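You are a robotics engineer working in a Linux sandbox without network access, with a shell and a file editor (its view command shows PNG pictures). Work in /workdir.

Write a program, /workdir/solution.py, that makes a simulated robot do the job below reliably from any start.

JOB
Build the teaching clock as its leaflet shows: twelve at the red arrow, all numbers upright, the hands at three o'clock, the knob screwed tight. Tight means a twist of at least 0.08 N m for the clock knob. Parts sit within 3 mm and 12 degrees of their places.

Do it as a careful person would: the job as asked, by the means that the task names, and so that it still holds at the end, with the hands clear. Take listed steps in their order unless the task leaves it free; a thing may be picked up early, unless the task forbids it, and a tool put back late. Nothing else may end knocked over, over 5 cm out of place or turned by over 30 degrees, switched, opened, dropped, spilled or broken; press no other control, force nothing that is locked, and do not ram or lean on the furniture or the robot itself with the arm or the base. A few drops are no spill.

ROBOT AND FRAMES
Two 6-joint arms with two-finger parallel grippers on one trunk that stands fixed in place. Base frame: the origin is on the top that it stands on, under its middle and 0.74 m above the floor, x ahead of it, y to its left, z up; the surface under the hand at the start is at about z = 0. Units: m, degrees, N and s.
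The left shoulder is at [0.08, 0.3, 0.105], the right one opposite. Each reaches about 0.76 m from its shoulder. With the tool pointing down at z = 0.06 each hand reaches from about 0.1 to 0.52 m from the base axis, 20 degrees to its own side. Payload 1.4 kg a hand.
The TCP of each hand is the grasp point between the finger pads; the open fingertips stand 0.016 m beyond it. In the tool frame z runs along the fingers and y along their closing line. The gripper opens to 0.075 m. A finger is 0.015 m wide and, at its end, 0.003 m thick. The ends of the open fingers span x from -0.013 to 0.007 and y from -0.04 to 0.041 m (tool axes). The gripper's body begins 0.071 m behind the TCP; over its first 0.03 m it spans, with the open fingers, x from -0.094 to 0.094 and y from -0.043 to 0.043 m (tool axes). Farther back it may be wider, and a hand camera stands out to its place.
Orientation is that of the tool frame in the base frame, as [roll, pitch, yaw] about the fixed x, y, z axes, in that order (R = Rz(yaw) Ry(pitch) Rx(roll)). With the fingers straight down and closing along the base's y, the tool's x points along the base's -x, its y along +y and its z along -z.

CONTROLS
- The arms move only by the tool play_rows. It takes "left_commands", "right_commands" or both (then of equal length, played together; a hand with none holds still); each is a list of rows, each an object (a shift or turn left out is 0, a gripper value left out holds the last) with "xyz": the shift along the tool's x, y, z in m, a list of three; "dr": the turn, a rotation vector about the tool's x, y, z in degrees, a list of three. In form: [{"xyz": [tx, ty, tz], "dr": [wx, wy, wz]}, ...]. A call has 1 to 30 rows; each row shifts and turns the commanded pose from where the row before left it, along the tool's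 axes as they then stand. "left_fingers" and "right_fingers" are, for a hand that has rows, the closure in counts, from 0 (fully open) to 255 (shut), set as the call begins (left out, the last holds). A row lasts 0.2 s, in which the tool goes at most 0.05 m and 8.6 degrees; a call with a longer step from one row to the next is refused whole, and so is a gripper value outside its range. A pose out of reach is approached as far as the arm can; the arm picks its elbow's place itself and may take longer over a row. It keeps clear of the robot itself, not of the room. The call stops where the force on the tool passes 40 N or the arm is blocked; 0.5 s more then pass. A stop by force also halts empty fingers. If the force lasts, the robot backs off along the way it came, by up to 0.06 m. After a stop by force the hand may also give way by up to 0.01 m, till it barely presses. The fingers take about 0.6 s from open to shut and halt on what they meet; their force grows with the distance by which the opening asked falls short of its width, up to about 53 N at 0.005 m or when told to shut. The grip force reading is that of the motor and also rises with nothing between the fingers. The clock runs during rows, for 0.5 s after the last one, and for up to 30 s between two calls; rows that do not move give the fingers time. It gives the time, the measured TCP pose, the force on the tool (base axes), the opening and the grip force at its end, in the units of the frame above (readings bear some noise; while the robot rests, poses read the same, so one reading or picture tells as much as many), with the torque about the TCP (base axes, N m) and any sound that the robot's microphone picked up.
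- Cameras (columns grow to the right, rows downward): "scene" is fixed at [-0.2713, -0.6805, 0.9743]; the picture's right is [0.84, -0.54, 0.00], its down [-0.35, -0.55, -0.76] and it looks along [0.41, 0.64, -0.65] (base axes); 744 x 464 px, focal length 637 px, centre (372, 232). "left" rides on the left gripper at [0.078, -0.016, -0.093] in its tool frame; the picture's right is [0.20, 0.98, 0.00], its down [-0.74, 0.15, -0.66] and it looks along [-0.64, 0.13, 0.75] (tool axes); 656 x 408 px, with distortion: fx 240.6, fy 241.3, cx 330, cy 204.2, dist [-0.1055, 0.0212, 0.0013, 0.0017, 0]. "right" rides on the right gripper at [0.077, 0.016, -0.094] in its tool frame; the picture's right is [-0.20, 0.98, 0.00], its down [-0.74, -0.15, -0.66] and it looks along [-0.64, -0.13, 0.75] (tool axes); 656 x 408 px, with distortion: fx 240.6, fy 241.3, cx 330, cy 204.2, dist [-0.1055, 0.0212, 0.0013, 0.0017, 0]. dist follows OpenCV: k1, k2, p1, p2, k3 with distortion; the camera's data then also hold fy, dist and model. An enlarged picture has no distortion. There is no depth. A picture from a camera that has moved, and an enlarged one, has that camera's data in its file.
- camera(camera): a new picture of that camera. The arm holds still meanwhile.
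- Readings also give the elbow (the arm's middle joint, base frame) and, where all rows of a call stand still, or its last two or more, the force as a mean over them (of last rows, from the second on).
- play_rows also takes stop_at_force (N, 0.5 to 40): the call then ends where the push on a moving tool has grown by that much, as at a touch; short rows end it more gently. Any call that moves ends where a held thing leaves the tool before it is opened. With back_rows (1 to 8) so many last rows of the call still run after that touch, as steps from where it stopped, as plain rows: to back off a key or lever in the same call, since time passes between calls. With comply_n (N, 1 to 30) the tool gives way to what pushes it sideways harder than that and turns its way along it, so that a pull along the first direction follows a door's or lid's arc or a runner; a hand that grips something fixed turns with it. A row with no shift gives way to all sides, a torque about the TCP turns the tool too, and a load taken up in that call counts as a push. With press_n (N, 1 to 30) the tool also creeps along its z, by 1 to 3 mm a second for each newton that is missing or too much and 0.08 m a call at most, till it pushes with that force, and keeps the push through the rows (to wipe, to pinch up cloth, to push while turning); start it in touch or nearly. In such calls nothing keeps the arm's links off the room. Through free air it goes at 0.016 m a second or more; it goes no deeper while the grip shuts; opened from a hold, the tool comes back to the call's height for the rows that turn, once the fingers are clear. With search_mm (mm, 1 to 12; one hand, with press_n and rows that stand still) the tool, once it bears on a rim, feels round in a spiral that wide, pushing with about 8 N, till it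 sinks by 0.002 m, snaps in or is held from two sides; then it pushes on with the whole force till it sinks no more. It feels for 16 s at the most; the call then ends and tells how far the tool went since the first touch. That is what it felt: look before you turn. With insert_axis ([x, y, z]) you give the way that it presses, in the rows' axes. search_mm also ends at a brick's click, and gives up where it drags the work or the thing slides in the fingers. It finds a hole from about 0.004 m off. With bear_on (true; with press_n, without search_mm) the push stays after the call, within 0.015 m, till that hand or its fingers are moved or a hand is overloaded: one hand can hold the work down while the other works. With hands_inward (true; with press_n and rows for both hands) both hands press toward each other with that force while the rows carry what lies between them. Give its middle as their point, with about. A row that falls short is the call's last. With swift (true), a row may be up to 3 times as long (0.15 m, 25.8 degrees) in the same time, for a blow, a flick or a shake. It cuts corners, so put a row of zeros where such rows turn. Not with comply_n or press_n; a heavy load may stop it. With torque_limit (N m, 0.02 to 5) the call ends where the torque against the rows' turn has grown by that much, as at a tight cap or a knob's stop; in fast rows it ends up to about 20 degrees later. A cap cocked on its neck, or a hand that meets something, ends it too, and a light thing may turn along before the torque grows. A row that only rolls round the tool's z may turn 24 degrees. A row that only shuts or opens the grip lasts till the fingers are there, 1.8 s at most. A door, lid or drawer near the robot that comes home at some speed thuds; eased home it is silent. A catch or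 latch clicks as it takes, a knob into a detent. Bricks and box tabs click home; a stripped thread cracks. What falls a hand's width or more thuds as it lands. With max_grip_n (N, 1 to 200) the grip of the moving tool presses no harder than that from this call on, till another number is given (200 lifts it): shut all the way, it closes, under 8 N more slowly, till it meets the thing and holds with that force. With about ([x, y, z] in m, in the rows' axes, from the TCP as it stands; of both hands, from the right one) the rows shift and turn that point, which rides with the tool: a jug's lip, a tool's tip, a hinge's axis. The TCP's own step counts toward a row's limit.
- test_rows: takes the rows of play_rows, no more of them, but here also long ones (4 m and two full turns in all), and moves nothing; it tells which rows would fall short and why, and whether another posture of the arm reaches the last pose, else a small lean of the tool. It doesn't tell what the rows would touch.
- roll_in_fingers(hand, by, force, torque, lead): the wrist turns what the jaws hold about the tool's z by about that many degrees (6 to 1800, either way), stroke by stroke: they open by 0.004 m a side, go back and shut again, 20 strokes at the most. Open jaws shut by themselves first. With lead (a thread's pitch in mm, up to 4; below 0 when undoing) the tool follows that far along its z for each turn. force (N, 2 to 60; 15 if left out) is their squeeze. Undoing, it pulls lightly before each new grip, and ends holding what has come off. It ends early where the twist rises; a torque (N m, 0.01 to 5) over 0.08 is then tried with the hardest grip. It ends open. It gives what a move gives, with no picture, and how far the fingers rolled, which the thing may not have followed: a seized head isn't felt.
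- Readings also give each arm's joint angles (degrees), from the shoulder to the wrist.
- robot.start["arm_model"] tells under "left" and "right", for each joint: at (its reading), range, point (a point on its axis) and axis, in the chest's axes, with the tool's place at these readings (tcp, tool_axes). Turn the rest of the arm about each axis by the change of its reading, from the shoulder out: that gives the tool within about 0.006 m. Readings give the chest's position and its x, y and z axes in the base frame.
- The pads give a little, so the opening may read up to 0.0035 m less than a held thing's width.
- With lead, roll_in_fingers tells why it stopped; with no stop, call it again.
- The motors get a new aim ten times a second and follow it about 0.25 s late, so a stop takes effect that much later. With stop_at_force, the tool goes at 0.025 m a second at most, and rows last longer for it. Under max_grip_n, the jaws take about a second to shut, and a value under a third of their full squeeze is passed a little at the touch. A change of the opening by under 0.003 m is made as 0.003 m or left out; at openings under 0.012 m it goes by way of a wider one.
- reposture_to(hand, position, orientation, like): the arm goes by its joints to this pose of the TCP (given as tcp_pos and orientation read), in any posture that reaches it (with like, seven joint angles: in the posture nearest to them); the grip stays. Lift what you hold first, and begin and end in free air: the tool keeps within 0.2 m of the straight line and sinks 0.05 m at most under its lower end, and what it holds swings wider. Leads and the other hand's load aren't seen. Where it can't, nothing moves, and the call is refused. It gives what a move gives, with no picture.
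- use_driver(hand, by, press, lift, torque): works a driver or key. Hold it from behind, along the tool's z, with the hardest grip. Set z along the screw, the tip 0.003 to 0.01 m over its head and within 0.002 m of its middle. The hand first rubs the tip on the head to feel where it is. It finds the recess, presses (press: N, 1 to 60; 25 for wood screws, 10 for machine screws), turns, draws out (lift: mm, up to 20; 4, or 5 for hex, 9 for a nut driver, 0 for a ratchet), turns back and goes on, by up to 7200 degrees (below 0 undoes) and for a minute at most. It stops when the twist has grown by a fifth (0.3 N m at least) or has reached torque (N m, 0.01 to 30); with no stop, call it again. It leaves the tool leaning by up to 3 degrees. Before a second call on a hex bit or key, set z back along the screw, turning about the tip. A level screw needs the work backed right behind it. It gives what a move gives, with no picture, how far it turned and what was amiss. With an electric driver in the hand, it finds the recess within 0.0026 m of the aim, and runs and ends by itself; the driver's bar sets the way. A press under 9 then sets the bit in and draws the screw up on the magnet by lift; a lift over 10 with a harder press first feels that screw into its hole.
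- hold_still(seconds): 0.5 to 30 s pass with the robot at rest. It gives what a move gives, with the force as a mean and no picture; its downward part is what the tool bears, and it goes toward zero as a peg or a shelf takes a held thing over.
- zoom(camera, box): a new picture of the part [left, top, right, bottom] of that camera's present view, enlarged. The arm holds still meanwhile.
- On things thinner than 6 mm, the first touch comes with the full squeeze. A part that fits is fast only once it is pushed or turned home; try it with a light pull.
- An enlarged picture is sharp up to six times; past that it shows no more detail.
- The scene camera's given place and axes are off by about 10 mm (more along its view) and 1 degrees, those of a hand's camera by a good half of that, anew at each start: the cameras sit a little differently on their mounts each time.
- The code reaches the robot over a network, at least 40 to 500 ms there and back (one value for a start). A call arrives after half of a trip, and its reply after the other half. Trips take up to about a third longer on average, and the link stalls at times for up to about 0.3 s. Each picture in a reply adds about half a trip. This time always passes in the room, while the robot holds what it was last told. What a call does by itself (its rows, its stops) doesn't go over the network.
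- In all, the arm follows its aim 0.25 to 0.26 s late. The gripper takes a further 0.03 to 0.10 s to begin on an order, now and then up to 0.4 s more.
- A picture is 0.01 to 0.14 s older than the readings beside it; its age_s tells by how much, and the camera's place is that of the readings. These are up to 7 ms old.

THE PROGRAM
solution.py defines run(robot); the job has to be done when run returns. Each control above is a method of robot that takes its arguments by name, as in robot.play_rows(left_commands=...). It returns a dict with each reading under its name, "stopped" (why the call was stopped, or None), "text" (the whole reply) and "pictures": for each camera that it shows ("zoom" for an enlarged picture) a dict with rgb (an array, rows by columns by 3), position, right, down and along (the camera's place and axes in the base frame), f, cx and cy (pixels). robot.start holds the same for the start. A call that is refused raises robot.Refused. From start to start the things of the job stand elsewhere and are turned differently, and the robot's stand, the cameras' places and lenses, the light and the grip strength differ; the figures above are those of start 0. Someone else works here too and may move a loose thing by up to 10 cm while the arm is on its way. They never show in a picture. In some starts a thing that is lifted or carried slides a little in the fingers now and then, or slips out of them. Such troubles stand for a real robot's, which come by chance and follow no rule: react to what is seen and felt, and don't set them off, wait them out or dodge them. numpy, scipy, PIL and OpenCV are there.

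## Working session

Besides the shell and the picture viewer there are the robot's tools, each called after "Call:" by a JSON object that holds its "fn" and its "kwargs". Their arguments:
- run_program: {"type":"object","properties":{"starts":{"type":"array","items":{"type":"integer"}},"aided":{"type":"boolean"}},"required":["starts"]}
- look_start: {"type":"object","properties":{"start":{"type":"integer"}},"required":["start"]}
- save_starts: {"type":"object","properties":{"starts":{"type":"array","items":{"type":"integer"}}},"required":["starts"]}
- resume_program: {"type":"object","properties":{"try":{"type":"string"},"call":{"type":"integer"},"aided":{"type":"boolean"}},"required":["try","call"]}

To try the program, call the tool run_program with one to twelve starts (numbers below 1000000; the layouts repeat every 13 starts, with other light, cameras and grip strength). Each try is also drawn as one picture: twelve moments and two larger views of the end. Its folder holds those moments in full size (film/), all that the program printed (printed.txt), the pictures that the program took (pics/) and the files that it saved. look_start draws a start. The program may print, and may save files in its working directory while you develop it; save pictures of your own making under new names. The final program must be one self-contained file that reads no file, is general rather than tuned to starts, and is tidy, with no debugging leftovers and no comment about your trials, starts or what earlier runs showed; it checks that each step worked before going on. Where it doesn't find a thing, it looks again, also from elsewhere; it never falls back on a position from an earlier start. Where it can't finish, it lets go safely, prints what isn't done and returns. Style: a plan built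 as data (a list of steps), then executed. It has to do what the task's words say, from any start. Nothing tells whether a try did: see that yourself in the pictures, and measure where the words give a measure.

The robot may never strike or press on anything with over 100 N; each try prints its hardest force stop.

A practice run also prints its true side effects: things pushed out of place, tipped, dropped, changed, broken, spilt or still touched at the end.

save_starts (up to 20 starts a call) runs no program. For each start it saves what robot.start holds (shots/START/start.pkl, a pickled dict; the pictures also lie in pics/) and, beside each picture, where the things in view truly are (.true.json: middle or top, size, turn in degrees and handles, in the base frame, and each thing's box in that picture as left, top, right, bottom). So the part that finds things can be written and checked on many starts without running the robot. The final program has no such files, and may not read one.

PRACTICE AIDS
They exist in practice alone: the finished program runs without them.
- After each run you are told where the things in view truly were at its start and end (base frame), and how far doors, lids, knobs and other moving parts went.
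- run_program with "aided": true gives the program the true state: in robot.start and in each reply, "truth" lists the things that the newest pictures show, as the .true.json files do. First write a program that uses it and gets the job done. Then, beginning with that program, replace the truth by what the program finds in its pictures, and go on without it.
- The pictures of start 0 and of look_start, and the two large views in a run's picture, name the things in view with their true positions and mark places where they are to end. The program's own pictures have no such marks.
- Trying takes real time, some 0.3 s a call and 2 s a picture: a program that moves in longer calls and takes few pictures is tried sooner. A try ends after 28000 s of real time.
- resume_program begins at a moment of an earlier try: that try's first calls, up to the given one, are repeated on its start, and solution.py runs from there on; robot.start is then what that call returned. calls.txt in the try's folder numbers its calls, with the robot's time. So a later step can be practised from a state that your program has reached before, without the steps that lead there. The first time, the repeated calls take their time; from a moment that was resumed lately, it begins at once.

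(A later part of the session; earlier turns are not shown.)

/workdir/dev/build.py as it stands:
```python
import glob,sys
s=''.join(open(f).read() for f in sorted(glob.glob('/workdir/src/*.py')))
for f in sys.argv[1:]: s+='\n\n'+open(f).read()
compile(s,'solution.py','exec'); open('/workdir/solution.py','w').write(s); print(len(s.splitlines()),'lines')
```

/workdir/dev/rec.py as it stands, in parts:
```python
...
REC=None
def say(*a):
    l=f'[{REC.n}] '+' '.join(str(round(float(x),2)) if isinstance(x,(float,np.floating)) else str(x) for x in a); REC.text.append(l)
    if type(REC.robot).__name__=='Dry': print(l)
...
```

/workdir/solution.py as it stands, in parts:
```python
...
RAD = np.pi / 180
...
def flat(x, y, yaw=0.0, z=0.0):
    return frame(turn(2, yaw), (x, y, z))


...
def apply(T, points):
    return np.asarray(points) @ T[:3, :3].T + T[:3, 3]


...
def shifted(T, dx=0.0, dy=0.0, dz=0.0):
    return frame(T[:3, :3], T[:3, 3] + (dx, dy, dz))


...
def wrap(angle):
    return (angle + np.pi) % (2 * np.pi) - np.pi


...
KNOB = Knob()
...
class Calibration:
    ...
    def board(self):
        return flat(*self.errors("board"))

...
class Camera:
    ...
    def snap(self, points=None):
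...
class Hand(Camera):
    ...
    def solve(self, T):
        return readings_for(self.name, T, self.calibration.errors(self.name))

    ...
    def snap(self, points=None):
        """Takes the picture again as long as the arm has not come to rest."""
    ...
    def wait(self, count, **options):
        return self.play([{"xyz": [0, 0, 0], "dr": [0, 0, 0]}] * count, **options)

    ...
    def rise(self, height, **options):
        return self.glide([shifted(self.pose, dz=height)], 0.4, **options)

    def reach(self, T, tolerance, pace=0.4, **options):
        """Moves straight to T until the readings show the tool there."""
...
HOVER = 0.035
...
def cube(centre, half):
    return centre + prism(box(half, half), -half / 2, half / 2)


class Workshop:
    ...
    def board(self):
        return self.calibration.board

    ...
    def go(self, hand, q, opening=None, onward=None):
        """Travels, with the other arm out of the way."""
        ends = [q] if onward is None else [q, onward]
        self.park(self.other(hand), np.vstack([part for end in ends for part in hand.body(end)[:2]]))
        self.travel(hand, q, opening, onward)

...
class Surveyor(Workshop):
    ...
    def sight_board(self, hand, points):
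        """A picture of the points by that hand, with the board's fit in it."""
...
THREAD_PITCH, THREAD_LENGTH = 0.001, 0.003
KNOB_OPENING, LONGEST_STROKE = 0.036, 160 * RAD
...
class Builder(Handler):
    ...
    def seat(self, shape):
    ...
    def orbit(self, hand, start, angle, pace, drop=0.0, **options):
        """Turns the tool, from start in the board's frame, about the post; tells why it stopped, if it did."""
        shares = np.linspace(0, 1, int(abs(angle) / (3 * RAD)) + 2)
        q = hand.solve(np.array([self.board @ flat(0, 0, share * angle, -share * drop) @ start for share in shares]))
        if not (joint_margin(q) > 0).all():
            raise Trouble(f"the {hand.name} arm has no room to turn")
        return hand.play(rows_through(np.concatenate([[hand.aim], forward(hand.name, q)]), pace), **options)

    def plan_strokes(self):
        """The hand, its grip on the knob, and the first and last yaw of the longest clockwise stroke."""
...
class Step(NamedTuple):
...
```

```bash
cd /workdir && cat dev/rec.py; grep -n "THREAD_\|KNOB_OPENING\|KNOB_DRAG\|LONGEST_STROKE" solution.py | head -12; sed -n '/def play(self/,/def wait/p' solution.py | head -90
```

```text
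# ---- development recorder (not part of the final program)
import pickle, time, traceback, functools
np.set_printoptions(suppress=True, linewidth=220, precision=1)
NAMES={f'number {w} block':BLOCKS[i] for i,w in enumerate('one two three four five six seven eight nine ten eleven twelve'.split())}
NAMES.update({'hour hand':HOUR_HAND,'minute hand':MINUTE_HAND,'clock knob':KNOB,'clock board':'board'})
MM=np.array([1000,1000,1000,1/RAD,1/RAD,1/RAD])
class Recorder:
    def __init__(s,robot):
        s.robot=robot; s.start=robot.start; s.Refused=robot.Refused; s.log=[]; s.truth={}; s.note(robot.start); s.n=0; s.text=[]; s.cases=[]; s.zooms=0
    def note(s,r):
        for t in r.get('truth') or []: s.truth[NAMES.get(t['name'],t['name'])]=t
    def true_pose(s,k):
        t=s.truth[k]; T=flat(*t['centre'][:2],t['yaw']*RAD)
        return T if k=='board' else T@flat(*-k.middle[:2])
    def __getattr__(s,name):
        f=getattr(s.robot,name)
        def call(**k):
            r=f(**k); s.note(r); s.n+=1; s.zooms+=name=='zoom'
            d=dict(r); d['pictures']={c:{a:(cv2.imencode('.jpg',b,[1,98,cv2.IMWRITE_JPEG_SAMPLING_FACTOR,cv2.IMWRITE_JPEG_SAMPLING_FACTOR_444])[1] if 0 else b.shape) if a=='rgb' else b for a,b in p.items()} for c,p in (r.get('pictures') or {}).items()}
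            s.log.append((name,k,d))
            if r.get('stopped'): say('STOPPED',r['stopped'])
            elif name!='zoom' and len(r.get('text',''))>0:
                extra=[l for l in r['text'].split('\n') if l.strip() and not l.startswith(('left_','right_','clock','chest','truth')) and 'joints allow' not in l and 'every row' not in l]
                if extra: say('TEXT',' / '.join(extra)[:300])
            return r
        return call
    def save(s):
        pickle.dump((s.robot.start,s.log),open('log.pkl','wb')); pickle.dump(s.cases,open('cases.pkl','wb')); open('trace.txt','w').write('\n'.join(s.text)+'\n')
REC=None
def say(*a):
    l=f'[{REC.n}] '+' '.join(str(round(float(x),2)) if isinstance(x,(float,np.floating)) else str(x) for x in a); REC.text.append(l)
    if type(REC.robot).__name__=='Dry': print(l)
def spy(cls,name,show):
    f=getattr(cls,name)
    @functools.wraps(f)
    def g(*a,**k):
        r=f(*a,**k)
        try: m=show(r,*a,**k)
        except Exception as e: m=('spy failed',repr(e))
        if m is not None: say(name,*m)
        return r
    setattr(cls,name,g)
def terr(s,T):
    t=REC.truth.get(s)
    if not t: return 'at',apply(T,s.middle)*1000,'tilt',round(tilt_of(T)/RAD)
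    return 'err',(apply(T,s.middle)-t['centre'])*1000,'yaw',round(wrap(yaw_of(T)-t['yaw']*RAD)/RAD),'tilt',round(tilt_of(T)/RAD),t.get('tilt'),'z',t['centre'][2]
spy(Surveyor,'see_board',lambda r,w,v,*a:(v.camera.name,None) if not r else (v.camera.name,'sup',r.support,r.count,'board',w.calibration.errors('board')*[1000,1000,1/RAD]))
spy(Surveyor,'see_load',lambda r,w,v,h,*a,**k:(None,) if not r else ('sup',r.support,'held',step_of(h.load[1]@frame(turn(1,np.pi)))*MM,'open',h.opening*1000))
spy(Surveyor,'see_part',lambda r,w,v,s,*a:None if r else (s.name,'LOST'))
spy(Surveyor,'note',lambda r,w,s,T:(s.name,*terr(s,T)))
spy(Surveyor,'identify',lambda r,w,v,*a,**k:(v.camera.name,'missing',[s.name for s in SHAPES if s not in w.loose and s not in w.seated],'strangers',[(c,np.round(p[:2]*100).tolist()) for c,p in w.strangers]) if k.get('enlarge',True) else None)
spy(Surveyor,'learn_fingers',lambda r,w,h:(h.name,r,step_of(h.mount@h.grip)*MM) if not h.calibrated else None)
spy(Surveyor,'see_seated',lambda r,w,v,s,b:(s.name,None if r is None else step_of(r)*MM))
spy(Workshop,'look',lambda r,w,c:(c.name,))
spy(Builder,'sight_seat',lambda r,w,h,*a:(None,) if r is None else (step_of(inv(h.load[0].seat)@r)*MM,'F',h.reply[h.name+'_ft_force']))
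spy(Builder,'plan_strokes',lambda r,w:(r[0].name,180-tilt_of(r[1])/RAD,r[2]/RAD,r[3]/RAD))
spy(Builder,'orbit',lambda r,w,h,s,a,*x,**k:(a/RAD,k,h.reply[h.name+'_wrist_torque']))
spy(Hand,'glide',lambda r,h,P,*a,**k:(h.name,'miss',(h.pose[:3,3]-P[-1][:3,3])*1000,rotvec(h.pose[:3,:3]@P[-1][:3,:3].T)/RAD,'F',h.reply[h.name+'_ft_force']))
spy(Hand,'follow',lambda r,h,c,*a,**k:(h.name,len(c),'q',np.round(h.q/RAD),'miss',(h.pose[:3,3]-h.real(c[-1])[:3,3])*1000))

def keep(kind,v,**k):
    REC.cases.append(dict(kind=kind,n=REC.n,zoom=v.zoom,pose=v.pose,hidden=cv2.imencode('.png',v.hidden)[1],balance=v.camera.balance,camera=v.camera.name,**k))
def before(cls,name,do):
    f=getattr(cls,name)
    def g(*a,**k):
        do(*a,**k); return f(*a,**k)
    setattr(cls,name,g)
spy(Camera,'snap',lambda r,*a:setattr(r,'zoom',REC.zooms-1))
before(Surveyor,'see_load',lambda w,v,h,sunk=0,fresh=False:keep('load',v,fresh=fresh,shape=h.load[0].name,tool=h.grip,held=h.load[1],sunk=sunk))
before(Surveyor,'see_part',lambda w,v,s:keep('part',v,shape=s.name,T=w.loose[s]))
before(Surveyor,'see_board',lambda w,v,*a:keep('board',v,T=w.board,seated=[s.name for s in w.seated]))
before(Surveyor,'see_seated',lambda w,v,s,b:keep('seated',v,shape=s.name,board=b and b.pose,seated=[s.name for s in w.seated]))
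before(Room,'take',lambda w,v:keep('look',v))
before(Handler,'pick',lambda w,h,s,g:say('PICK',s.name,h.name,'width',g.width*1000,'cost',g.cost,'tilt',round(tilt_of(w.loose[s])/RAD),'lean',round(180-tilt_of(w.loose[s]@g.pose)/RAD)))
before(Handler,'put_down',lambda w,h,*a:say('PUT DOWN',h.load[0].name))
before(Handler,'push',lambda w,h,s,k:say('PUSH',s.name,h.name,h.load and h.load[0].name,k.cost,k.direction*100,k.aside,np.round(h.solve(k.pose)/RAD)))
spy(Handler,'put_down',lambda r,w,h,*a:('q',np.round(h.q/RAD),'lean',180-tilt_of(h.pose)/RAD))
spy(Handler,'push',lambda r,w,h,s,k:(s.name,REC.truth.get(s,{}).get('centre'),REC.truth.get(s,{}).get('tilt')))
_recognise=recognise
def recognise(view,blob,shapes,level,*a):
    r=_recognise(view,blob,shapes,level,*a)
    keep('recognise',view,colour=blob.colour,middle=blob.middle,level=level,result=r and (r[0],r[1].name,r[2].pose),truth={getattr(k,'name',k):t for k,t in REC.truth.items()})
    say('recognise',blob.colour,blob.middle[:2]*100,r and (r[1].name,round(float(r[0]),2),round(float(r[2].support),2)))
    return r
_Trouble=Trouble
class Trouble(_Trouble):
    def __init__(s,t): super().__init__(t); say('TROUBLE',t); REC.troubles.append(f'{REC.n}:{t[:60]}')
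_recover=Handler.recover
def recover(w):
    try: return _recover(w)
    except Trouble: raise
    except Exception as e: say('EXCEPTION',traceback.format_exc()); REC.troubles.append(f'{REC.n}:EXCEPTION {e!r}'); raise
Handler.recover=recover
_attempt=attempt
def attempt(b,step):
    global BUILDER; BUILDER=b
    if not(step.action.__name__=='seat' and step.arguments[0] in b.seated): say('STEP',step.title,'clock',max(h.reply['clock'] for h in b.hands),'cpu',time.process_time())
    if STOP_AT and STOP_AT in step.title: raise StopIteration
    def logged(*a):
        try: return step.action(*a)
        except Trouble: raise
        except Exception as e: say('EXCEPTION',traceback.format_exc()); REC.troubles.append(f'{REC.n}:EXCEPTION {e!r}'); raise
    return _attempt(b,step._replace(action=logged))
STOP_AT=None
_run=run
def run(robot):
    global REC
    REC=Recorder(robot); REC.troubles=[]
    try: _run(REC)
    except StopIteration: finish(BUILDER)
    except Exception:
        say(traceback.format_exc()); print(REC.text[-1][-900:])
    r=BUILDER.room; pickle.dump(dict(height=r.height,indoors=r.indoors,cleared=r.cleared,table=r.table),open('room.pkl','wb'))
    REC.save(); print(REC.n,'calls',REC.zooms,'pics',round(time.process_time()),'cpu;',REC.troubles)
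def finish(b):
    bad=[(s.name,)+terr(s,T) for s,T in b.loose.items() if s in REC.truth and (norm(apply(T,s.middle)-REC.truth[s]['centre'])>0.012 or (s is not KNOB and abs(wrap(yaw_of(T)-REC.truth[s]['yaw']*RAD))>0.2))]
    print('missing',[s.name for s in SHAPES if s not in b.loose],'bad',bad,'strangers',[(c,np.round(p[:2]*100).tolist()) for c,p in b.strangers])
2765:THREAD_PITCH, THREAD_LENGTH = 0.001, 0.003
2766:KNOB_OPENING, LONGEST_STROKE = 0.036, 160 * RAD
2767:KNOB_DRAG = 6 * RAD  # about so far the knob takes the minute hand along as it comes tight
2796:        seats = np.array([shape.seat @ flat(0, 0, KNOB_DRAG if shape is MINUTE_HAND else 0)])
2798:            seats = np.array([shape.seat @ flat(0, 0, yaw, THREAD_LENGTH) for yaw in np.arange(24) * 15 * RAD])
2880:            space = self.space(hand, KNOB_OPENING, [KNOB])
2886:                    count = np.argmin(np.append(smooth[first + 1:][:round(LONGEST_STROKE / (5 * RAD))], False))
2896:            return KNOB.seat @ flat(0, 0, yaw, THREAD_LENGTH / 2) @ grip
2901:        self.go(hand, hand.solve(shifted(start, dz=0.025)), KNOB_OPENING + 0.01, hand.solve(start))
2903:        while total < 4 * np.pi * THREAD_LENGTH / THREAD_PITCH and stalls < 3:
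2906:            hand.reach(self.board @ pose(yaw), 0.002, pace=0.2, opening=KNOB_OPENING)
2911:            firm = bool(self.orbit(hand, pose(yaw), stroke, 0.25 if firm else 0.7, -stroke / (2 * np.pi) * THREAD_PITCH,
    def play(self, rows, opening=None, **options):
        """Plays the rows and tells why they were cut short, if they were."""
        self.parked = False
        if opening is not None:
            options[f"{self.name}_fingers"] = int(round(255 * (1 - np.clip(opening / FULL_OPENING, 0, 1))))
        for first in range(0, len(rows), MAX_ROWS):
            part = rows[first:first + MAX_ROWS]
            self.read(self.robot.play_rows(**{f"{self.name}_commands": part}, **options))
            if self.reply["stopped"] or "out of reach" in self.reply["text"]:
                self.aim = self.reading
                return self.reply["stopped"] or "out of reach"
            for row in part:
                self.aim = self.aim @ nudge(np.concatenate([row["xyz"], np.multiply(row["dr"], RAD)]))
        self.aim = self.aim @ nudge(TRAIL_GAIN * step_of(inv(self.aim) @ self.reading))
        return None

    def wait(self, count, **options):
```

```bash
cd /workdir && head -50 dev/drag2.py dev/dragtest.py; head -5 dev/exp4.py dev/stop1.py; python - <<'E'
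import pickle,glob,numpy as np
for d in sorted(glob.glob('runs/045_*/log.pkl'))[:3]:
    st,log=pickle.load(open(d,'rb'))
    print(d)
    for i,(n,k,r) in enumerate(log):
        if 'torque_limit' in k:
            side='left' if 'left_commands' in k else 'right'
            print(i,k['torque_limit'],len(k[side+'_commands']),r[side+'_wrist_torque'],r[side+'_joint angles'][-1],r[side+'_grasp_force'],(r['stopped'] or '')[:60])
E
```

```text
==> dev/drag2.py <==
_mp=make_plan
def drag_hard(b):
    for shape in SHAPES:
        for i in range(1):
            b.search([shape],3)
            if shape not in b.loose: break
            T=levelled(b.loose[shape]); g=grips_of(shape,T)
            take=min(b.grip_costs(h,shape,T,g,GRIP_PLAY).min() for h in b.hands) if g else np.inf
            if take<3.2 or not is_upright(T): break
            say('HARD',shape.name,take,T[:3,3]*100)
            try:
                if not b.drag(shape): say('NO DRAG'); break
            except Trouble: b.recover()
def make_plan(b): return _mp(b)[:5]+[Step('drag hard',drag_hard,tries=1)]
spy(Hand,'press',lambda r,h,*a,**k:(h.pose[:3,3]*1000,'F',h.force))
before(Hand,'press',lambda h,*a,**k:say('PRESS',a,'lean',180-tilt_of(h.pose)/RAD,np.round(h.q/RAD),h.pose[:3,3]*1000))
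spy(Handler,'drag',lambda r,w,s:(s.name,r,REC.truth[s]['centre'],REC.truth[s]['tilt']))
CUR=[None]
before(Handler,'drag',lambda w,s:CUR.__setitem__(0,s))
def press(h,force,shift=None):
    shape=CUR[0]; t0=dict(REC.truth[shape]); p0=h.pose; d=unit(shift); give=h.pose[2,:3]*GIVE
    say('PRESS lean',180-tilt_of(h.pose)/RAD,np.round(h.q/RAD),'tip-mid',(apply(h.pose,(-0.002,0,0.016))-apply(BUILDER.loose[shape],shape.middle))*1000,'d',d)
    aim=h.aim; tot=np.zeros(3)
    for mv in [p0[2,:3]*-0.004]+[-give*0.7]*3+[p0[:3,:3].T@d*0.008]*4:
        tot=tot+mv
        h.play(rows_between(straight(p0,p0@frame(p=mv),3)))
        v=BUILDER.snap(h,cube(apply(h.pose,(0,0,0.02)),0.04)); t=REC.truth[shape]
        say('  cmd',(p0[:3,:3]@tot)@d*1000,(p0[:3,:3]@tot)[2]*1000,'tip',(h.pose-p0)[:3,3]@d*1000,(h.pose-p0)[2,3]*1000,'part',(np.array(t['centre'])-t0['centre'])@d*1000,'tilt',t['tilt'],'F',h.force,'zoom',v.zoom)
    h.play(rows_between(straight(p0,p0@frame(p=give*2.1+p0[2,:3]*0.006),3))); h.aim=frame(aim[:3,:3],h.reading[:3,3])
Hand.press=press

==> dev/dragtest.py <==
_mp=make_plan
def drag_hard(b):
    for shape in SHAPES:
        for i in range(5):
            b.search([shape],3)
            if shape not in b.loose: break
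            T=levelled(b.loose[shape]); g=grips_of(shape,T)
            take=min(b.grip_costs(h,shape,T,g,GRIP_PLAY).min() for h in b.hands) if g else np.inf
            if take<3.2 or not is_upright(T): break
            say('HARD',shape.name,take,T[:3,3]*100)
            try:
                if not b.push(shape): say('NO DRAG'); break
            except Trouble: b.recover()
def make_plan(b): return _mp(b)[:5]+[Step('drag hard',drag_hard,tries=1)]
==> dev/exp4.py <==
import pickle
def run(robot):
    cal=Calibration(); h=Hand(robot,'left',cal); rng=np.random.default_rng(1); out=[]
    while len(out)<700:
        far=len(out)>=620; kind=rng.random()

==> dev/stop1.py <==
STOP_AT='block 1 '
runs/045_start68/log.pkl
447 0.1 30 [0.0, 0.14, 0.01] -67.9 12.0 
448 0.1 1 [0.06, 0.05, 0.08] -72.9 12.0 
454 0.1 30 [0.07, 0.12, 0.09] -68.4 14.1 
455 0.1 1 [0.04, -0.03, 0.05] -73.1 14.3 
461 0.1 30 [0.06, 0.06, 0.1] -68.1 12.2 
462 0.1 1 [0.07, 0.11, 0.06] -73.1 12.2 
468 0.1 30 [-0.15, 0.03, 0.07] -68.0 16.6 
469 0.1 1 [-0.08, 0.17, 0.06] -72.9 17.0 
475 0.1 30 [0.02, 0.03, 0.02] -68.1 14.7 
476 0.1 1 [0.04, -0.02, 0.06] -72.9 14.4 
482 0.1 30 [-0.01, 0.19, 0.06] -67.9 11.6 
483 0.1 1 [-0.02, 0.01, 0.07] -72.9 12.2 
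489 0.1 30 [-0.06, -0.06, -0.1] -35.6 13.2 stopped in row 24 (left hand): the torque grew by the amount
494 0.15 23 [-0.09, 0.05, 0.05] -41.6 16.5 stopped in row 6 (left hand): the torque grew by the amount 
500 0.15 25 [0.01, -0.02, -0.09] 67.2 16.1 stopped in row 3 (left hand): the torque grew by the amount 
505 0.15 25 [0.02, 0.1, -0.11] 66.6 16.8 stopped in row 3 (left hand): the torque grew by the amount 
runs/045_start69/log.pkl
802 0.1 30 [-0.08, -0.1, 0.06] -75.0 10.2 
803 0.1 1 [-0.01, 0.01, 0.07] -80.2 10.2 
809 0.1 30 [0.01, -0.01, 0.08] -75.2 12.3 
810 0.1 1 [0.06, 0.09, 0.05] -80.5 12.1 
816 0.1 30 [-0.01, 0.0, 0.07] -75.2 12.6 
817 0.1 1 [-0.05, -0.01, -0.03] -80.8 13.2 
823 0.1 30 [-0.01, 0.1, 0.06] -75.8 13.3 
824 0.1 1 [0.06, 0.16, 0.08] -80.8 12.9 
832 0.1 30 [0.0, 0.03, 0.08] -75.7 10.4 
833 0.1 1 [0.01, 0.02, 0.08] -81.1 10.3 
839 0.1 30 [0.08, 0.12, 0.08] -75.9 12.7 
840 0.1 1 [-0.01, 0.11, 0.1] -81.0 12.8 
846 0.1 30 [-0.06, 0.11, -0.07] -40.2 11.0 stopped in row 24 (left hand): the torque grew by the amount
851 0.15 23 [-0.04, 0.12, -0.11] -50.2 16.8 stopped in row 8 (left hand): the torque grew by the amount 
857 0.15 25 [0.09, 0.0, -0.02] 74.7 16.4 stopped in row 3 (left hand): the torque grew by the amount 
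862 0.15 25 [0.05, 0.02, -0.04] 73.6 16.4 stopped in row 3 (left hand): the torque grew by the amount 
runs/045_start70/log.pkl
437 0.1 30 [0.12, -0.06, 0.04] -65.7 10.7 
438 0.1 1 [0.0, -0.04, 0.03] -70.7 11.0 
444 0.1 30 [-0.14, -0.01, 0.04] -66.3 12.7 
445 0.1 1 [-0.02, 0.17, 0.03] -71.1 12.6 
451 0.1 30 [-0.02, 0.17, 0.04] -66.1 13.3 
452 0.1 1 [0.05, 0.13, 0.1] -71.0 12.9 
458 0.1 30 [-0.04, 0.18, 0.05] -66.3 14.8 
459 0.1 1 [-0.04, 0.02, 0.03] -70.9 14.9 
465 0.1 30 [-0.03, -0.04, 0.05] -66.6 13.5 
466 0.1 1 [-0.09, 0.06, 0.05] -71.1 12.6 
472 0.1 30 [-0.09, -0.03, 0.05] -66.5 11.2 
473 0.1 1 [-0.02, 0.13, 0.05] -71.5 11.0 
479 0.1 30 [-0.09, 0.02, -0.13] -39.2 11.7 stopped in row 25 (left hand): the torque grew by the amount
485 0.15 25 [-0.03, -0.04, 0.01] 63.8 19.4 stopped in row 5 (left hand): the torque grew by the amount 
490 0.15 25 [-0.01, 0.04, -0.09] 62.8 20.1 stopped in row 3 (left hand): the torque grew by the amount 
495 0.15 25 [0.03, -0.01, -0.03] 62.4 20.6 stopped in row 3 (left hand): the torque grew by the amount 
```

```bash
cd /workdir && cp solution.py tmp/solution_046.py && cat > dev/tight.py <<'E'
# ---- development only: measures the twist of the finished knob
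_mp=make_plan
def measure(b):
    hand,grip,first,last=b.plan_strokes(); mid=(first+last)/2
    pose=lambda yaw: KNOB.seat@flat(0,0,yaw,THREAD_LENGTH/2)@grip
    start=b.board@pose(mid)
    b.go(hand,hand.solve(shifted(start,dz=0.025)),KNOB_OPENING+0.01,hand.solve(start))
    b.sight_board(hand,cube(apply(b.board,(0,0,0.04)),0.06))
    out=[]
    def sweep(name,sign,steps,until):
        y0=None
        for i in range(steps):
            b.orbit(hand,pose(mid+sign*i*1.5*RAD),sign*1.5*RAD,0.1)
            hand.wait(3)
            tz=hand.reply[hand.name+'_wrist_torque'][2]
            b.snap(hand,cube(apply(b.board,(0,0,0.04)),0.06))
            k,d=REC.truth[KNOB]['yaw'],REC.truth['board']['yaw']
            y0=(k-d,d) if y0 is None else y0
            row=(name,i,tz,round(float(np.degrees(wrap((k-d-y0[0])*RAD))),1),round(d-y0[1],1),hand.reply[hand.name+'_joint angles'][-1])
            out.append(row); say('TWIST',*row)
            if abs(row[3])>=until or abs(row[4])>=until: break
    for name,sign in (('cw',-1),('ccw',1)):
        hand.reach(b.board@pose(mid),0.002,pace=0.2,opening=KNOB_OPENING)
        sweep('free '+name,sign,6,99)
        hand.reach(b.board@pose(mid),0.002,pace=0.2,opening=KNOB_OPENING)
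        hand.wait(6,opening=0.0,max_grip_n=25)
        sweep(name,sign,16,2 if sign<0 else 6)
        hand.wait(3,opening=KNOB_OPENING)
    hand.rise(HOVER)
def make_plan(b):
    p=_mp(b); return p[:-1]+[Step('measure',measure,tries=1)]+p[-1:]
E
python dev/build.py dev/rec.py dev/tight.py; python - <<'E'
import json,glob
f=sorted(glob.glob('/workdir/shots/*/pics/*scene*.true.json'))[0]
t=json.load(open(f)); t=t if isinstance(t,list) else t.get('things',t)
print([x for x in t if 'knob' in x['name'] or 'board' in x['name']])
E
```

```text
3179 lines
[{'name': 'clock board', 'centre': [0.305, 0.127, 0.025], 'size': [0.25, 0.25, 0.049], 'yaw': -93.0, 'tilt': 0, 'foot_top_z': [0.0, 0.049], 'box': [343, 225, 459, 311]}, {'name': 'clock knob', 'centre': [0.303, 0.56, 0.008], 'size': [0.027, 0.027, 0.015], 'yaw': 8.0, 'tilt': 0, 'foot_top_z': [0.0, 0.015], 'box': [304, 165, 312, 174]}]
```

Call:
{"fn": "run_program", "kwargs": {"starts": [92,93,94,95,96,97,98,99], "aided": true}}

```text
start 92: the program ran to its end; ended at 809 s after 594 calls; force stops 0; side effects: none; picture: runs/047_start92/film.png
truly, at the start (base frame, m): clock board middle [0.373, 0.177, 0.025], turned -92.0 degrees; number one block middle [0.072, -0.101, 0.013], turned -115.0 degrees; number two block middle [0.103, 0.185, 0.013], turned 179.0 degrees; number three block middle [0.43, -0.168, 0.013], turned -129.0 degrees; number four block middle [0.193, 0.573, 0.013], turned 125.0 degrees; number five block middle [0.167, -0.028, 0.013], turned -91.0 degrees; number six block middle [0.351, -0.006, 0.013], turned -11.0 degrees; number seven block middle [0.362, 0.621, 0.013], turned -97.0 degrees; number eight block middle [0.127, 0.063, 0.013], turned 167.0 degrees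; number nine block middle [0.378, 0.384, 0.013], turned -2.0 degrees; number ten block middle [0.433, -0.018, 0.013], turned 142.0 degrees; number eleven block middle [0.203, 0.425, 0.013], turned -78.0 degrees; number twelve block middle [0.173, 0.489, 0.013], turned 24.0 degrees; hour hand middle [0.135, 0.418, 0.005], turned -153.0 degrees; minute hand middle [0.27, -0.136, 0.005], turned -64.0 degrees; clock knob middle [0.325, 0.497, 0.008], turned 32.0 degrees
truly, at the end (base frame, m): clock board middle [0.3, 0.242, 0.025], turned -92.0 degrees; number one block middle [0.38, 0.191, 0.022], turned -92.0 degrees; number two block middle [0.345, 0.158, 0.022], turned -91.0 degrees; number three block middle [0.297, 0.147, 0.022], turned -91.0 degrees; number four block middle [0.249, 0.162, 0.022], turned -92.0 degrees; number five block middle [0.216, 0.197, 0.022], turned -92.0 degrees; number six block middle [0.204, 0.245, 0.022], turned -92.0 degrees; number seven block middle [0.219, 0.292, 0.022], turned -91.0 degrees; number eight block middle [0.255, 0.325, 0.022], turned -93.0 degrees; number nine block middle [0.303, 0.337, 0.022], turned -92.0 degrees; number ten block middle [0.35, 0.322, 0.022], turned -92.0 degrees; number eleven block middle [0.383, 0.287, 0.022], turned -90.0 degrees; number twelve block middle [0.394, 0.239, 0.022], turned -92.0 degrees; hour hand middle [0.299, 0.226, 0.024], turned 178.0 degrees; minute hand middle [0.327, 0.241, 0.033], turned -90.0 degrees; clock knob middle [0.3, 0.242, 0.048], turned -77.0 degrees
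594 calls 218 pics 37 cpu; ['96:the left arm does not get there: no free way']

start 93: the program ran to its end; ended at 1096 s after 624 calls; force stops 0; side effects: none; picture: runs/047_start93/film.png
truly, at the start (base frame, m): clock board middle [0.375, 0.122, 0.025], turned -43.0 degrees; number one block middle [0.129, 0.023, 0.013], turned -34.0 degrees; number two block middle [0.682, 0.292, 0.013], turned -35.0 degrees; number three block middle [0.139, -0.175, 0.013], turned -47.0 degrees; number four block middle [0.345, 0.35, 0.013], turned -9.0 degrees; number five block middle [0.183, -0.004, 0.013], turned 45.0 degrees; number six block middle [0.146, -0.051, 0.013], turned 158.0 degrees; number seven block middle [0.578, 0.229, 0.013], turned 27.0 degrees; number eight block middle [0.265, -0.05, 0.013], turned 81.0 degrees; number nine block middle [0.469, 0.355, 0.013], turned 163.0 degrees; number ten block middle [0.27, 0.31, 0.013], turned -11.0 degrees; number eleven block middle [0.437, 0.297, 0.013], turned -64.0 degrees; number twelve block middle [0.504, 0.464, 0.013], turned -112.0 degrees; hour hand middle [0.405, 0.487, 0.005], turned 150.0 degrees; minute hand middle [0.079, -0.08, 0.005], turned -131.0 degrees; clock knob middle [0.436, 0.419, 0.008], turned 113.0 degrees
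truly, at the end (base frame, m): clock board middle [0.376, 0.122, 0.025], turned -44.0 degrees; number one block middle [0.467, 0.148, 0.022], turned -45.0 degrees; number two block middle [0.468, 0.098, 0.022], turned -43.0 degrees; number three block middle [0.443, 0.056, 0.022], turned -45.0 degrees; number four block middle [0.401, 0.031, 0.022], turned -44.0 degrees; number five block middle [0.352, 0.031, 0.022], turned -44.0 degrees; number six block middle [0.31, 0.054, 0.022], turned -44.0 degrees; number seven block middle [0.284, 0.097, 0.022], turned -45.0 degrees; number eight block middle [0.285, 0.146, 0.022], turned -44.0 degrees; number nine block middle [0.309, 0.189, 0.022], turned -44.0 degrees; number ten block middle [0.35, 0.214, 0.022], turned -44.0 degrees; number eleven block middle [0.399, 0.215, 0.022], turned -45.0 degrees; number twelve block middle [0.442, 0.19, 0.022], turned -45.0 degrees; hour hand middle [0.387, 0.111, 0.024], turned -134.0 degrees; minute hand middle [0.394, 0.143, 0.033], turned -41.0 degrees; clock knob middle [0.376, 0.122, 0.048], turned 3.0 degrees
624 calls 230 pics 38 cpu; []

start 94: the program ran to its end; ended at 866 s after 609 calls; force stops 0; side effects: none; picture: runs/047_start94/film.png
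truly, at the start (base frame, m): clock board middle [0.348, 0.153, 0.025], turned -71.0 degrees; number one block middle [0.35, -0.167, 0.013], turned 32.0 degrees; number two block middle [0.503, 0.379, 0.013], turned 62.0 degrees; number three block middle [0.146, -0.125, 0.013], turned -118.0 degrees; number four block middle [0.4, 0.374, 0.013], turned -76.0 degrees; number five block middle [0.11, 0.186, 0.013], turned 49.0 degrees; number six block middle [0.108, 0.051, 0.013], turned 69.0 degrees; number seven block middle [0.461, 0.524, 0.013], turned 18.0 degrees; number eight block middle [0.322, -0.058, 0.013], turned -173.0 degrees; number nine block middle [0.258, 0.422, 0.013], turned -54.0 degrees; number ten block middle [0.437, -0.114, 0.013], turned 178.0 degrees; number eleven block middle [0.306, 0.492, 0.013], turned -4.0 degrees; number twelve block middle [0.247, 0.613, 0.013], turned 98.0 degrees; hour hand middle [0.118, 0.407, 0.005], turned -105.0 degrees; minute hand middle [0.246, -0.132, 0.005], turned -68.0 degrees; clock knob middle [0.301, 0.351, 0.008], turned -59.0 degrees
truly, at the end (base frame, m): clock board middle [0.348, 0.153, 0.025], turned -71.0 degrees; number one block middle [0.441, 0.134, 0.022], turned -70.0 degrees; number two block middle [0.42, 0.09, 0.022], turned -70.0 degrees; number three block middle [0.379, 0.064, 0.022], turned -72.0 degrees; number four block middle [0.33, 0.06, 0.022], turned -71.0 degrees; number five block middle [0.286, 0.083, 0.022], turned -71.0 degrees; number seven block middle [0.255, 0.172, 0.022], turned -71.0 degrees; number eight block middle [0.277, 0.216, 0.022], turned -72.0 degrees; number nine block middle [0.318, 0.243, 0.022], turned -72.0 degrees; number ten block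 middle [0.367, 0.247, 0.022], turned -70.0 degrees; number eleven block middle [0.411, 0.225, 0.022], turned -72.0 degrees; number twelve block middle [0.438, 0.183, 0.022], turned -71.0 degrees; hour hand middle [0.354, 0.138, 0.024], turned -161.0 degrees; minute hand middle [0.374, 0.162, 0.033], turned -70.0 degrees; clock knob middle [0.348, 0.153, 0.048], turned 180.0 degrees; grooved post middle [0.225, -0.439, 0.035], turned -102.0 degrees
609 calls 222 pics 41 cpu; []

start 95: the program ran to its end; ended at 1599 s after 988 calls; force stops 0; side effects: none; picture: runs/047_start95/film.png
truly, at the start (base frame, m): clock board middle [0.418, 0.078, 0.025], turned -24.0 degrees; number one block middle [0.63, -0.259, 0.013], turned -97.0 degrees; number two block middle [0.175, -0.255, 0.013], turned 113.0 degrees; number three block middle [0.645, 0.157, 0.013], turned -144.0 degrees; number four block middle [0.213, -0.18, 0.013], turned 104.0 degrees; number five block middle [0.446, -0.179, 0.013], turned 61.0 degrees; number six block middle [0.701, 0.043, 0.013], turned 147.0 degrees; number seven block middle [0.098, -0.142, 0.013], turned 161.0 degrees; number eight block middle [0.664, -0.082, 0.013], turned 74.0 degrees; number nine block middle [0.214, 0.017, 0.013], turned -150.0 degrees; number ten block middle [0.326, -0.173, 0.013], turned 106.0 degrees; number eleven block middle [0.025, -0.144, 0.013], turned -113.0 degrees; number twelve block middle [0.088, 0.024, 0.013], turned 45.0 degrees; hour hand middle [0.211, -0.071, 0.005], turned -177.0 degrees; minute hand middle [0.779, 0.078, 0.005], turned 13.0 degrees; clock knob middle [0.214, 0.196, 0.008], turned -13.0 degrees
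truly, at the end (base frame, m): clock board middle [0.418, 0.079, 0.025], turned -24.0 degrees; number one block middle [0.495, 0.133, 0.022], turned -25.0 degrees; number two block middle [0.512, 0.088, 0.022], turned -24.0 degrees; number three block middle [0.504, 0.039, 0.022], turned -24.0 degrees; number four block middle [0.473, 0.001, 0.022], turned -24.0 degrees; number five block middle [0.427, -0.015, 0.022], turned -24.0 degrees; number six block middle [0.378, -0.008, 0.022], turned -25.0 degrees; number seven block middle [0.341, 0.023, 0.022], turned -25.0 degrees; number eight block middle [0.323, 0.069, 0.022], turned -25.0 degrees; number nine block middle [0.332, 0.118, 0.022], turned -24.0 degrees; number ten block middle [0.363, 0.157, 0.022], turned -25.0 degrees; number eleven block middle [0.409, 0.174, 0.022], turned -25.0 degrees; number twelve block middle [0.457, 0.165, 0.022], turned -25.0 degrees; hour hand middle [0.433, 0.072, 0.024], turned -114.0 degrees; minute hand middle [0.428, 0.104, 0.033], turned -22.0 degrees; clock knob middle [0.418, 0.079, 0.048], turned -108.0 degrees
988 calls 338 pics 155 cpu; ['573:the minute hand is out of reach', '645:the minute hand is out of reach', '719:the minute hand is out of reach']

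start 96: the program ran to its end; ended at 1047 s after 638 calls; force stops 0; side effects: none; picture: runs/047_start96/film.png
truly, at the start (base frame, m): clock board middle [0.289, 0.383, 0.025], turned -86.0 degrees; number one block middle [0.322, 0.142, 0.013], turned 49.0 degrees; number two block middle [0.379, 0.646, 0.013], turned -46.0 degrees; number three block middle [0.218, 0.197, 0.013], turned 55.0 degrees; number four block middle [0.255, 0.751, 0.013], turned 31.0 degrees; number five block middle [0.475, 0.197, 0.013], turned -51.0 degrees; number six block middle [0.445, 0.057, 0.013], turned -35.0 degrees; number seven block middle [0.281, 0.573, 0.013], turned -152.0 degrees; number eight block middle [0.323, 0.209, 0.013], turned 72.0 degrees; number nine block middle [0.042, 0.438, 0.013], turned -110.0 degrees; number ten block middle [0.364, -0.015, 0.013], turned -55.0 degrees; number eleven block middle [0.501, 0.512, 0.013], turned 31.0 degrees; number twelve block middle [0.37, 0.581, 0.013], turned 74.0 degrees; hour hand middle [0.089, 0.549, 0.005], turned 176.0 degrees; minute hand middle [0.24, 0.008, 0.005], turned -101.0 degrees; clock knob middle [0.385, 0.806, 0.008], turned -46.0 degrees
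truly, at the end (base frame, m): clock board middle [0.288, 0.383, 0.025], turned -86.0 degrees; number one block middle [0.373, 0.34, 0.022], turned -87.0 degrees; number two block middle [0.34, 0.304, 0.022], turned -85.0 degrees; number three block middle [0.293, 0.288, 0.022], turned -86.0 degrees; number four block middle [0.245, 0.298, 0.022], turned -86.0 degrees; number five block middle [0.209, 0.331, 0.022], turned -86.0 degrees; number six block middle [0.194, 0.377, 0.022], turned -86.0 degrees; number seven block middle [0.203, 0.425, 0.022], turned -86.0 degrees; number eight block middle [0.236, 0.462, 0.022], turned -86.0 degrees; number nine block middle [0.283, 0.477, 0.022], turned -86.0 degrees; number ten block middle [0.33, 0.468, 0.022], turned -86.0 degrees; number eleven block middle [0.367, 0.436, 0.022], turned -85.0 degrees; number twelve block middle [0.382, 0.389, 0.022], turned -86.0 degrees; hour hand middle [0.289, 0.366, 0.024], turned -176.0 degrees; minute hand middle [0.315, 0.385, 0.033], turned -85.0 degrees; clock knob middle [0.288, 0.383, 0.048], turned 75.0 degrees
638 calls 232 pics 38 cpu; ['198:the left arm was stopped: stopped in row 5 (left hand): the ']

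start 97: the program ran to its end; ended at 709 s after 519 calls; force stops 0; side effects: none; picture: runs/047_start97/film.png
truly, at the start (base frame, m): clock board middle [0.35, 0.378, 0.025], turned -85.0 degrees; number one block middle [0.159, 0.265, 0.013], turned 91.0 degrees; number two block middle [0.116, 0.462, 0.013], turned 119.0 degrees; number three block middle [0.445, 0.133, 0.013], turned 28.0 degrees; number four block middle [0.072, 0.669, 0.013], turned 93.0 degrees; number five block middle [0.137, 0.071, 0.013], turned 77.0 degrees; number six block middle [0.323, 0.199, 0.013], turned 158.0 degrees; number seven block middle [0.264, 0.709, 0.013], turned 99.0 degrees; number nine block middle [0.446, 0.658, 0.013], turned -173.0 degrees; number ten block middle [0.152, 0.36, 0.013], turned 116.0 degrees; number eleven block middle [0.188, 0.802, 0.013], turned 104.0 degrees; number twelve block middle [0.271, 0.636, 0.013], turned 151.0 degrees; hour hand middle [0.194, 0.564, 0.005], turned 168.0 degrees; minute hand middle [0.288, 0.063, 0.005], turned -59.0 degrees; clock knob middle [0.296, 0.551, 0.008], turned -7.0 degrees; grooved post middle [0.305, -0.239, 0.035], turned -84.0 degrees
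truly, at the end (base frame, m): clock board middle [0.35, 0.378, 0.025], turned -88.0 degrees; number one block middle [0.434, 0.335, 0.022], turned -88.0 degrees; number two block middle [0.401, 0.299, 0.022], turned -86.0 degrees; number three block middle [0.354, 0.284, 0.022], turned -87.0 degrees; number four block middle [0.307, 0.294, 0.022], turned -88.0 degrees; number five block middle [0.27, 0.327, 0.022], turned -87.0 degrees; number six block middle [0.255, 0.374, 0.022], turned -87.0 degrees; number seven block middle [0.265, 0.422, 0.022], turned -87.0 degrees; number eight block middle [0.298, 0.459, 0.022], turned -88.0 degrees; number nine block middle [0.345, 0.473, 0.022], turned -87.0 degrees; number ten block middle [0.393, 0.463, 0.022], turned -88.0 degrees; number eleven block middle [0.43, 0.43, 0.022], turned -87.0 degrees; number twelve block middle [0.445, 0.383, 0.022], turned -88.0 degrees; hour hand middle [0.351, 0.362, 0.024], turned -177.0 degrees; minute hand middle [0.377, 0.38, 0.033], turned -86.0 degrees; clock knob middle [0.35, 0.378, 0.048], turned -92.0 degrees
519 calls 194 pics 33 cpu; []

start 98: the program ran to its end; ended at 851 s after 655 calls; force stops 0; side effects: none; picture: runs/047_start98/film.png
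truly, at the start (base frame, m): clock board middle [0.307, 0.156, 0.025], turned -136.0 degrees; number one block middle [0.017, 0.129, 0.013], turned 156.0 degrees; number two block middle [0.458, 0.397, 0.013], turned 61.0 degrees; number three block middle [0.045, -0.125, 0.013], turned -103.0 degrees; number four block middle [0.615, 0.379, 0.013], turned -74.0 degrees; number five block middle [-0.049, 0.079, 0.013], turned 160.0 degrees; number six block middle [0.131, 0.221, 0.013], turned 56.0 degrees; number eight block middle [0.208, -0.008, 0.013], turned -5.0 degrees; number nine block middle [0.312, 0.582, 0.013], turned 33.0 degrees; number ten block middle [0.153, 0.063, 0.013], turned -170.0 degrees; number eleven block middle [0.47, 0.288, 0.013], turned 22.0 degrees; number twelve block middle [0.185, 0.376, 0.013], turned 135.0 degrees; hour hand middle [0.235, 0.501, 0.005], turned 90.0 degrees; minute hand middle [0.099, -0.046, 0.005], turned -125.0 degrees; clock knob middle [0.343, 0.358, 0.008], turned 168.0 degrees; teaching clock leaflet middle [0.59, 0.057, 0.133], turned -133.0 degrees
truly, at the end (base frame, m): clock board middle [0.368, 0.167, 0.025], turned -137.0 degrees; number one block middle [0.389, 0.074, 0.022], turned -138.0 degrees; number two block middle [0.34, 0.076, 0.022], turned -136.0 degrees; number three block middle [0.299, 0.102, 0.022], turned -137.0 degrees; number four block middle [0.275, 0.146, 0.022], turned -137.0 degrees; number five block middle [0.276, 0.194, 0.022], turned -137.0 degrees; number six block middle [0.302, 0.236, 0.022], turned -137.0 degrees; number seven block middle [0.346, 0.259, 0.022], turned -137.0 degrees; number eight block middle [0.395, 0.258, 0.022], turned -137.0 degrees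; number nine block middle [0.437, 0.232, 0.022], turned -137.0 degrees; number ten block middle [0.46, 0.189, 0.022], turned -136.0 degrees; number eleven block middle [0.458, 0.139, 0.022], turned -136.0 degrees; number twelve block middle [0.433, 0.097, 0.022], turned -137.0 degrees; hour hand middle [0.356, 0.155, 0.024], turned 134.0 degrees; minute hand middle [0.387, 0.148, 0.033], turned -134.0 degrees; clock knob middle [0.368, 0.167, 0.048], turned 90.0 degrees
655 calls 235 pics 42 cpu; ['232:the left arm was stopped: out of reach', '241:the left arm was stopped: out of reach', '244:the left arm does not get there: no free way']

start 99: the program ran to its end; ended at 771 s after 571 calls; force stops 0; side effects: none; picture: runs/047_start99/film.png
truly, at the start (base frame, m): clock board middle [0.361, 0.171, 0.025], turned -96.0 degrees; number one block middle [0.058, -0.1, 0.013], turned 29.0 degrees; number two block middle [0.122, 0.114, 0.013], turned -153.0 degrees; number three block middle [0.379, -0.015, 0.013], turned 38.0 degrees; number four block middle [0.235, 0.463, 0.013], turned 20.0 degrees; number five block middle [0.183, 0.266, 0.013], turned 102.0 degrees; number six block middle [0.094, 0.014, 0.013], turned 121.0 degrees; number seven block middle [0.126, 0.51, 0.013], turned -74.0 degrees; number eight block middle [0.461, -0.067, 0.013], turned -124.0 degrees; number nine block middle [0.257, 0.558, 0.013], turned -104.0 degrees; number ten block middle [0.31, -0.021, 0.013], turned -176.0 degrees; number eleven block middle [0.492, 0.348, 0.013], turned 165.0 degrees; number twelve block middle [0.36, 0.435, 0.013], turned 11.0 degrees; hour hand middle [0.248, 0.372, 0.005], turned -24.0 degrees; minute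 hand middle [0.148, -0.116, 0.005], turned -69.0 degrees; clock knob middle [0.428, 0.367, 0.008], turned 143.0 degrees
truly, at the end (base frame, m): clock board middle [0.362, 0.172, 0.025], turned -98.0 degrees; number one block middle [0.436, 0.114, 0.022], turned -98.0 degrees; number two block middle [0.397, 0.084, 0.022], turned -97.0 degrees; number three block middle [0.348, 0.079, 0.022], turned -98.0 degrees; number four block middle [0.303, 0.097, 0.022], turned -98.0 degrees; number five block middle [0.274, 0.137, 0.022], turned -98.0 degrees; number six block middle [0.267, 0.185, 0.022], turned -97.0 degrees; number seven block middle [0.287, 0.231, 0.022], turned -98.0 degrees; number eight block middle [0.326, 0.26, 0.022], turned -98.0 degrees; number nine block middle [0.375, 0.266, 0.022], turned -98.0 degrees; number ten block middle [0.42, 0.247, 0.022], turned -97.0 degrees; number eleven block middle [0.45, 0.207, 0.022], turned -98.0 degrees; number twelve block middle [0.455, 0.159, 0.022], turned -98.0 degrees; hour hand middle [0.36, 0.156, 0.024], turned 172.0 degrees; minute hand middle [0.389, 0.17, 0.033], turned -95.0 degrees; clock knob middle [0.362, 0.172, 0.048], turned 46.0 degrees
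571 calls 212 pics 35 cpu; ['173:the left arm was stopped: out of reach', '176:the left arm does not get there: no free way', '177:the left arm does not get there: no free way']
```

```bash
cd /workdir; for d in runs/047_*; do echo "== $d"; python - "$d" <<'E'
import sys,re,collections
rows=collections.OrderedDict()
for l in open(sys.argv[1]+'/trace.txt'):
    m=re.match(r'\[\d+\] TWIST (free cw|free ccw|cw|ccw) (\d+) (\S+) (\S+) (\S+) (\S+)',l)
    if m: rows.setdefault(m[1],[]).append(tuple(float(x) for x in m.groups()[2:]))
for k,v in rows.items():
    print(f'{k:9s}',' '.join(f'{t:+.2f}'+('' if k.startswith('free') else f'({a:.0f},{b:.0f})') for t,a,b,q in v))
E
done
```

```text
== runs/047_start92
free cw   +0.03 +0.04 +0.00 +0.00 +0.01 +0.04
cw        +0.13(0,0) +0.27(0,0) +0.32(0,0) +0.28(0,0) +0.29(0,0) +0.30(0,0) +0.25(0,0) +0.22(0,0) +0.22(0,0) +0.18(0,0) +0.12(0,0) +0.15(0,0) +0.14(0,0) +0.05(0,0) +0.03(0,0) +0.08(0,0)
free ccw  -0.02 +0.00 -0.04 -0.02 -0.01 -0.03
ccw       -0.02(0,0) -0.12(0,0) -0.16(1,0) -0.15(3,0) -0.16(4,0) -0.16(6,0)
== runs/047_start93
free cw   +0.03 +0.03 +0.01 +0.01 -0.01 +0.01
cw        +0.14(0,0) +0.27(0,0) +0.25(0,0) +0.24(-1,0) +0.20(-1,0) +0.20(0,0) +0.10(0,0) +0.16(0,0) +0.13(0,0) +0.11(0,0) +0.06(0,0) +0.13(0,0) +0.16(0,0) +0.23(-1,0) +0.23(0,-1) +0.31(-1,-1)
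free ccw  -0.01 +0.00 -0.03 -0.01 -0.03 -0.04
ccw       -0.08(0,0) -0.17(0,0) -0.07(0,0) -0.07(0,0) -0.12(0,0) -0.13(2,0) -0.14(3,0) -0.17(4,0) -0.20(5,0) -0.19(7,0)
== runs/047_start94
free cw   +0.02 +0.03 +0.02 +0.06 +0.01 +0.04
cw        +0.14(0,0) +0.23(-1,0) +0.21(-1,0) +0.26(-1,0) +0.23(-1,0) +0.17(-1,0) +0.18(0,0) +0.14(0,0) +0.13(0,0) +0.10(0,0) +0.12(0,0) +0.09(0,0) +0.19(-1,0) +0.25(-1,0) +0.29(-1,0) +0.34(-1,0)
free ccw  -0.03 -0.02 -0.05 -0.03 +0.00 -0.01
ccw       -0.11(0,0) -0.14(0,0) -0.18(0,0) -0.09(0,0) -0.09(0,0) -0.16(1,0) -0.13(2,0) -0.15(3,0) -0.14(4,0) -0.14(5,0) -0.17(7,0)
== runs/047_start95
free cw   +0.00 +0.04 -0.01 +0.01 +0.01 +0.00
cw        +0.06(0,0) +0.11(0,0) +0.09(0,0) +0.11(0,0) +0.06(0,0) +0.09(0,0) +0.22(0,0) +0.28(0,0) +0.32(0,0) +0.35(0,0) +0.36(-1,0) +0.34(-1,0) +0.32(-1,0) +0.30(-1,0) +0.29(-1,0) +0.24(0,-1)
free ccw  -0.03 -0.01 -0.04 -0.03 +0.01 -0.01
ccw       -0.16(0,0) -0.13(0,1) -0.18(2,1) -0.10(3,1) -0.16(4,1) -0.14(5,1) -0.14(6,1)
== runs/047_start96
free cw   +0.02 +0.04 +0.01 +0.02 +0.01 +0.00
cw        +0.19(0,0) +0.26(0,0) +0.27(0,0) +0.24(0,0) +0.24(0,0) +0.21(0,0) +0.17(0,0) +0.22(0,0) +0.21(0,0) +0.10(0,0) +0.16(0,0) +0.10(0,0) +0.01(0,0) +0.04(0,0) +0.10(0,0) +0.17(0,0)
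free ccw  -0.03 -0.05 -0.04 -0.01 +0.01 +0.02
ccw       -0.03(0,0) -0.06(0,0) -0.12(0,0) -0.16(2,0) -0.15(3,0) -0.14(4,0) -0.17(5,0) -0.17(6,0)
== runs/047_start97
free cw   +0.01 +0.00 +0.03 +0.03 +0.02 +0.05
cw        +0.09(0,0) +0.02(0,0) +0.17(-1,0) +0.30(-1,0) +0.39(-1,0) +0.42(-1,0) +0.42(-1,-1) +0.42(-1,-1) +0.47(0,-3)
free ccw  -0.03 -0.02 -0.02 -0.01 -0.03 +0.00
ccw       -0.11(0,0) -0.16(1,0) -0.15(3,0) -0.17(4,0) -0.13(6,0)
== runs/047_start98
free cw   +0.05 -0.01 +0.01 -0.01 +0.01 -0.01
cw        +0.13(0,0) +0.16(0,0) +0.19(0,0) +0.10(0,0) +0.24(0,0) +0.22(0,0) +0.25(0,0) +0.41(-1,0) +0.45(-1,0) +0.45(-1,0) +0.38(0,-1) +0.38(0,-1) +0.33(0,-1) +0.39(0,-1) +0.34(0,-1) +0.32(0,-1)
free ccw  -0.03 -0.03 +0.00 -0.01 -0.03 -0.03
ccw       -0.15(0,0) -0.16(2,0) -0.19(3,0) -0.15(5,0) -0.15(7,0)
== runs/047_start99
free cw   +0.06 +0.01 +0.02 +0.01 +0.03 +0.04
cw        +0.05(0,0) +0.20(0,0) +0.16(0,0) +0.14(0,0) +0.10(0,0) +0.07(0,0) +0.17(0,0) +0.25(0,0) +0.28(0,0) +0.27(0,-1) +0.33(0,-1) +0.31(0,-1) +0.26(0,-2)
free ccw  -0.02 -0.04 +0.00 +0.00 -0.06 -0.02
ccw       -0.12(0,0) -0.13(1,0) -0.18(2,0) -0.13(4,0) -0.15(5,0) -0.10(7,0)
```

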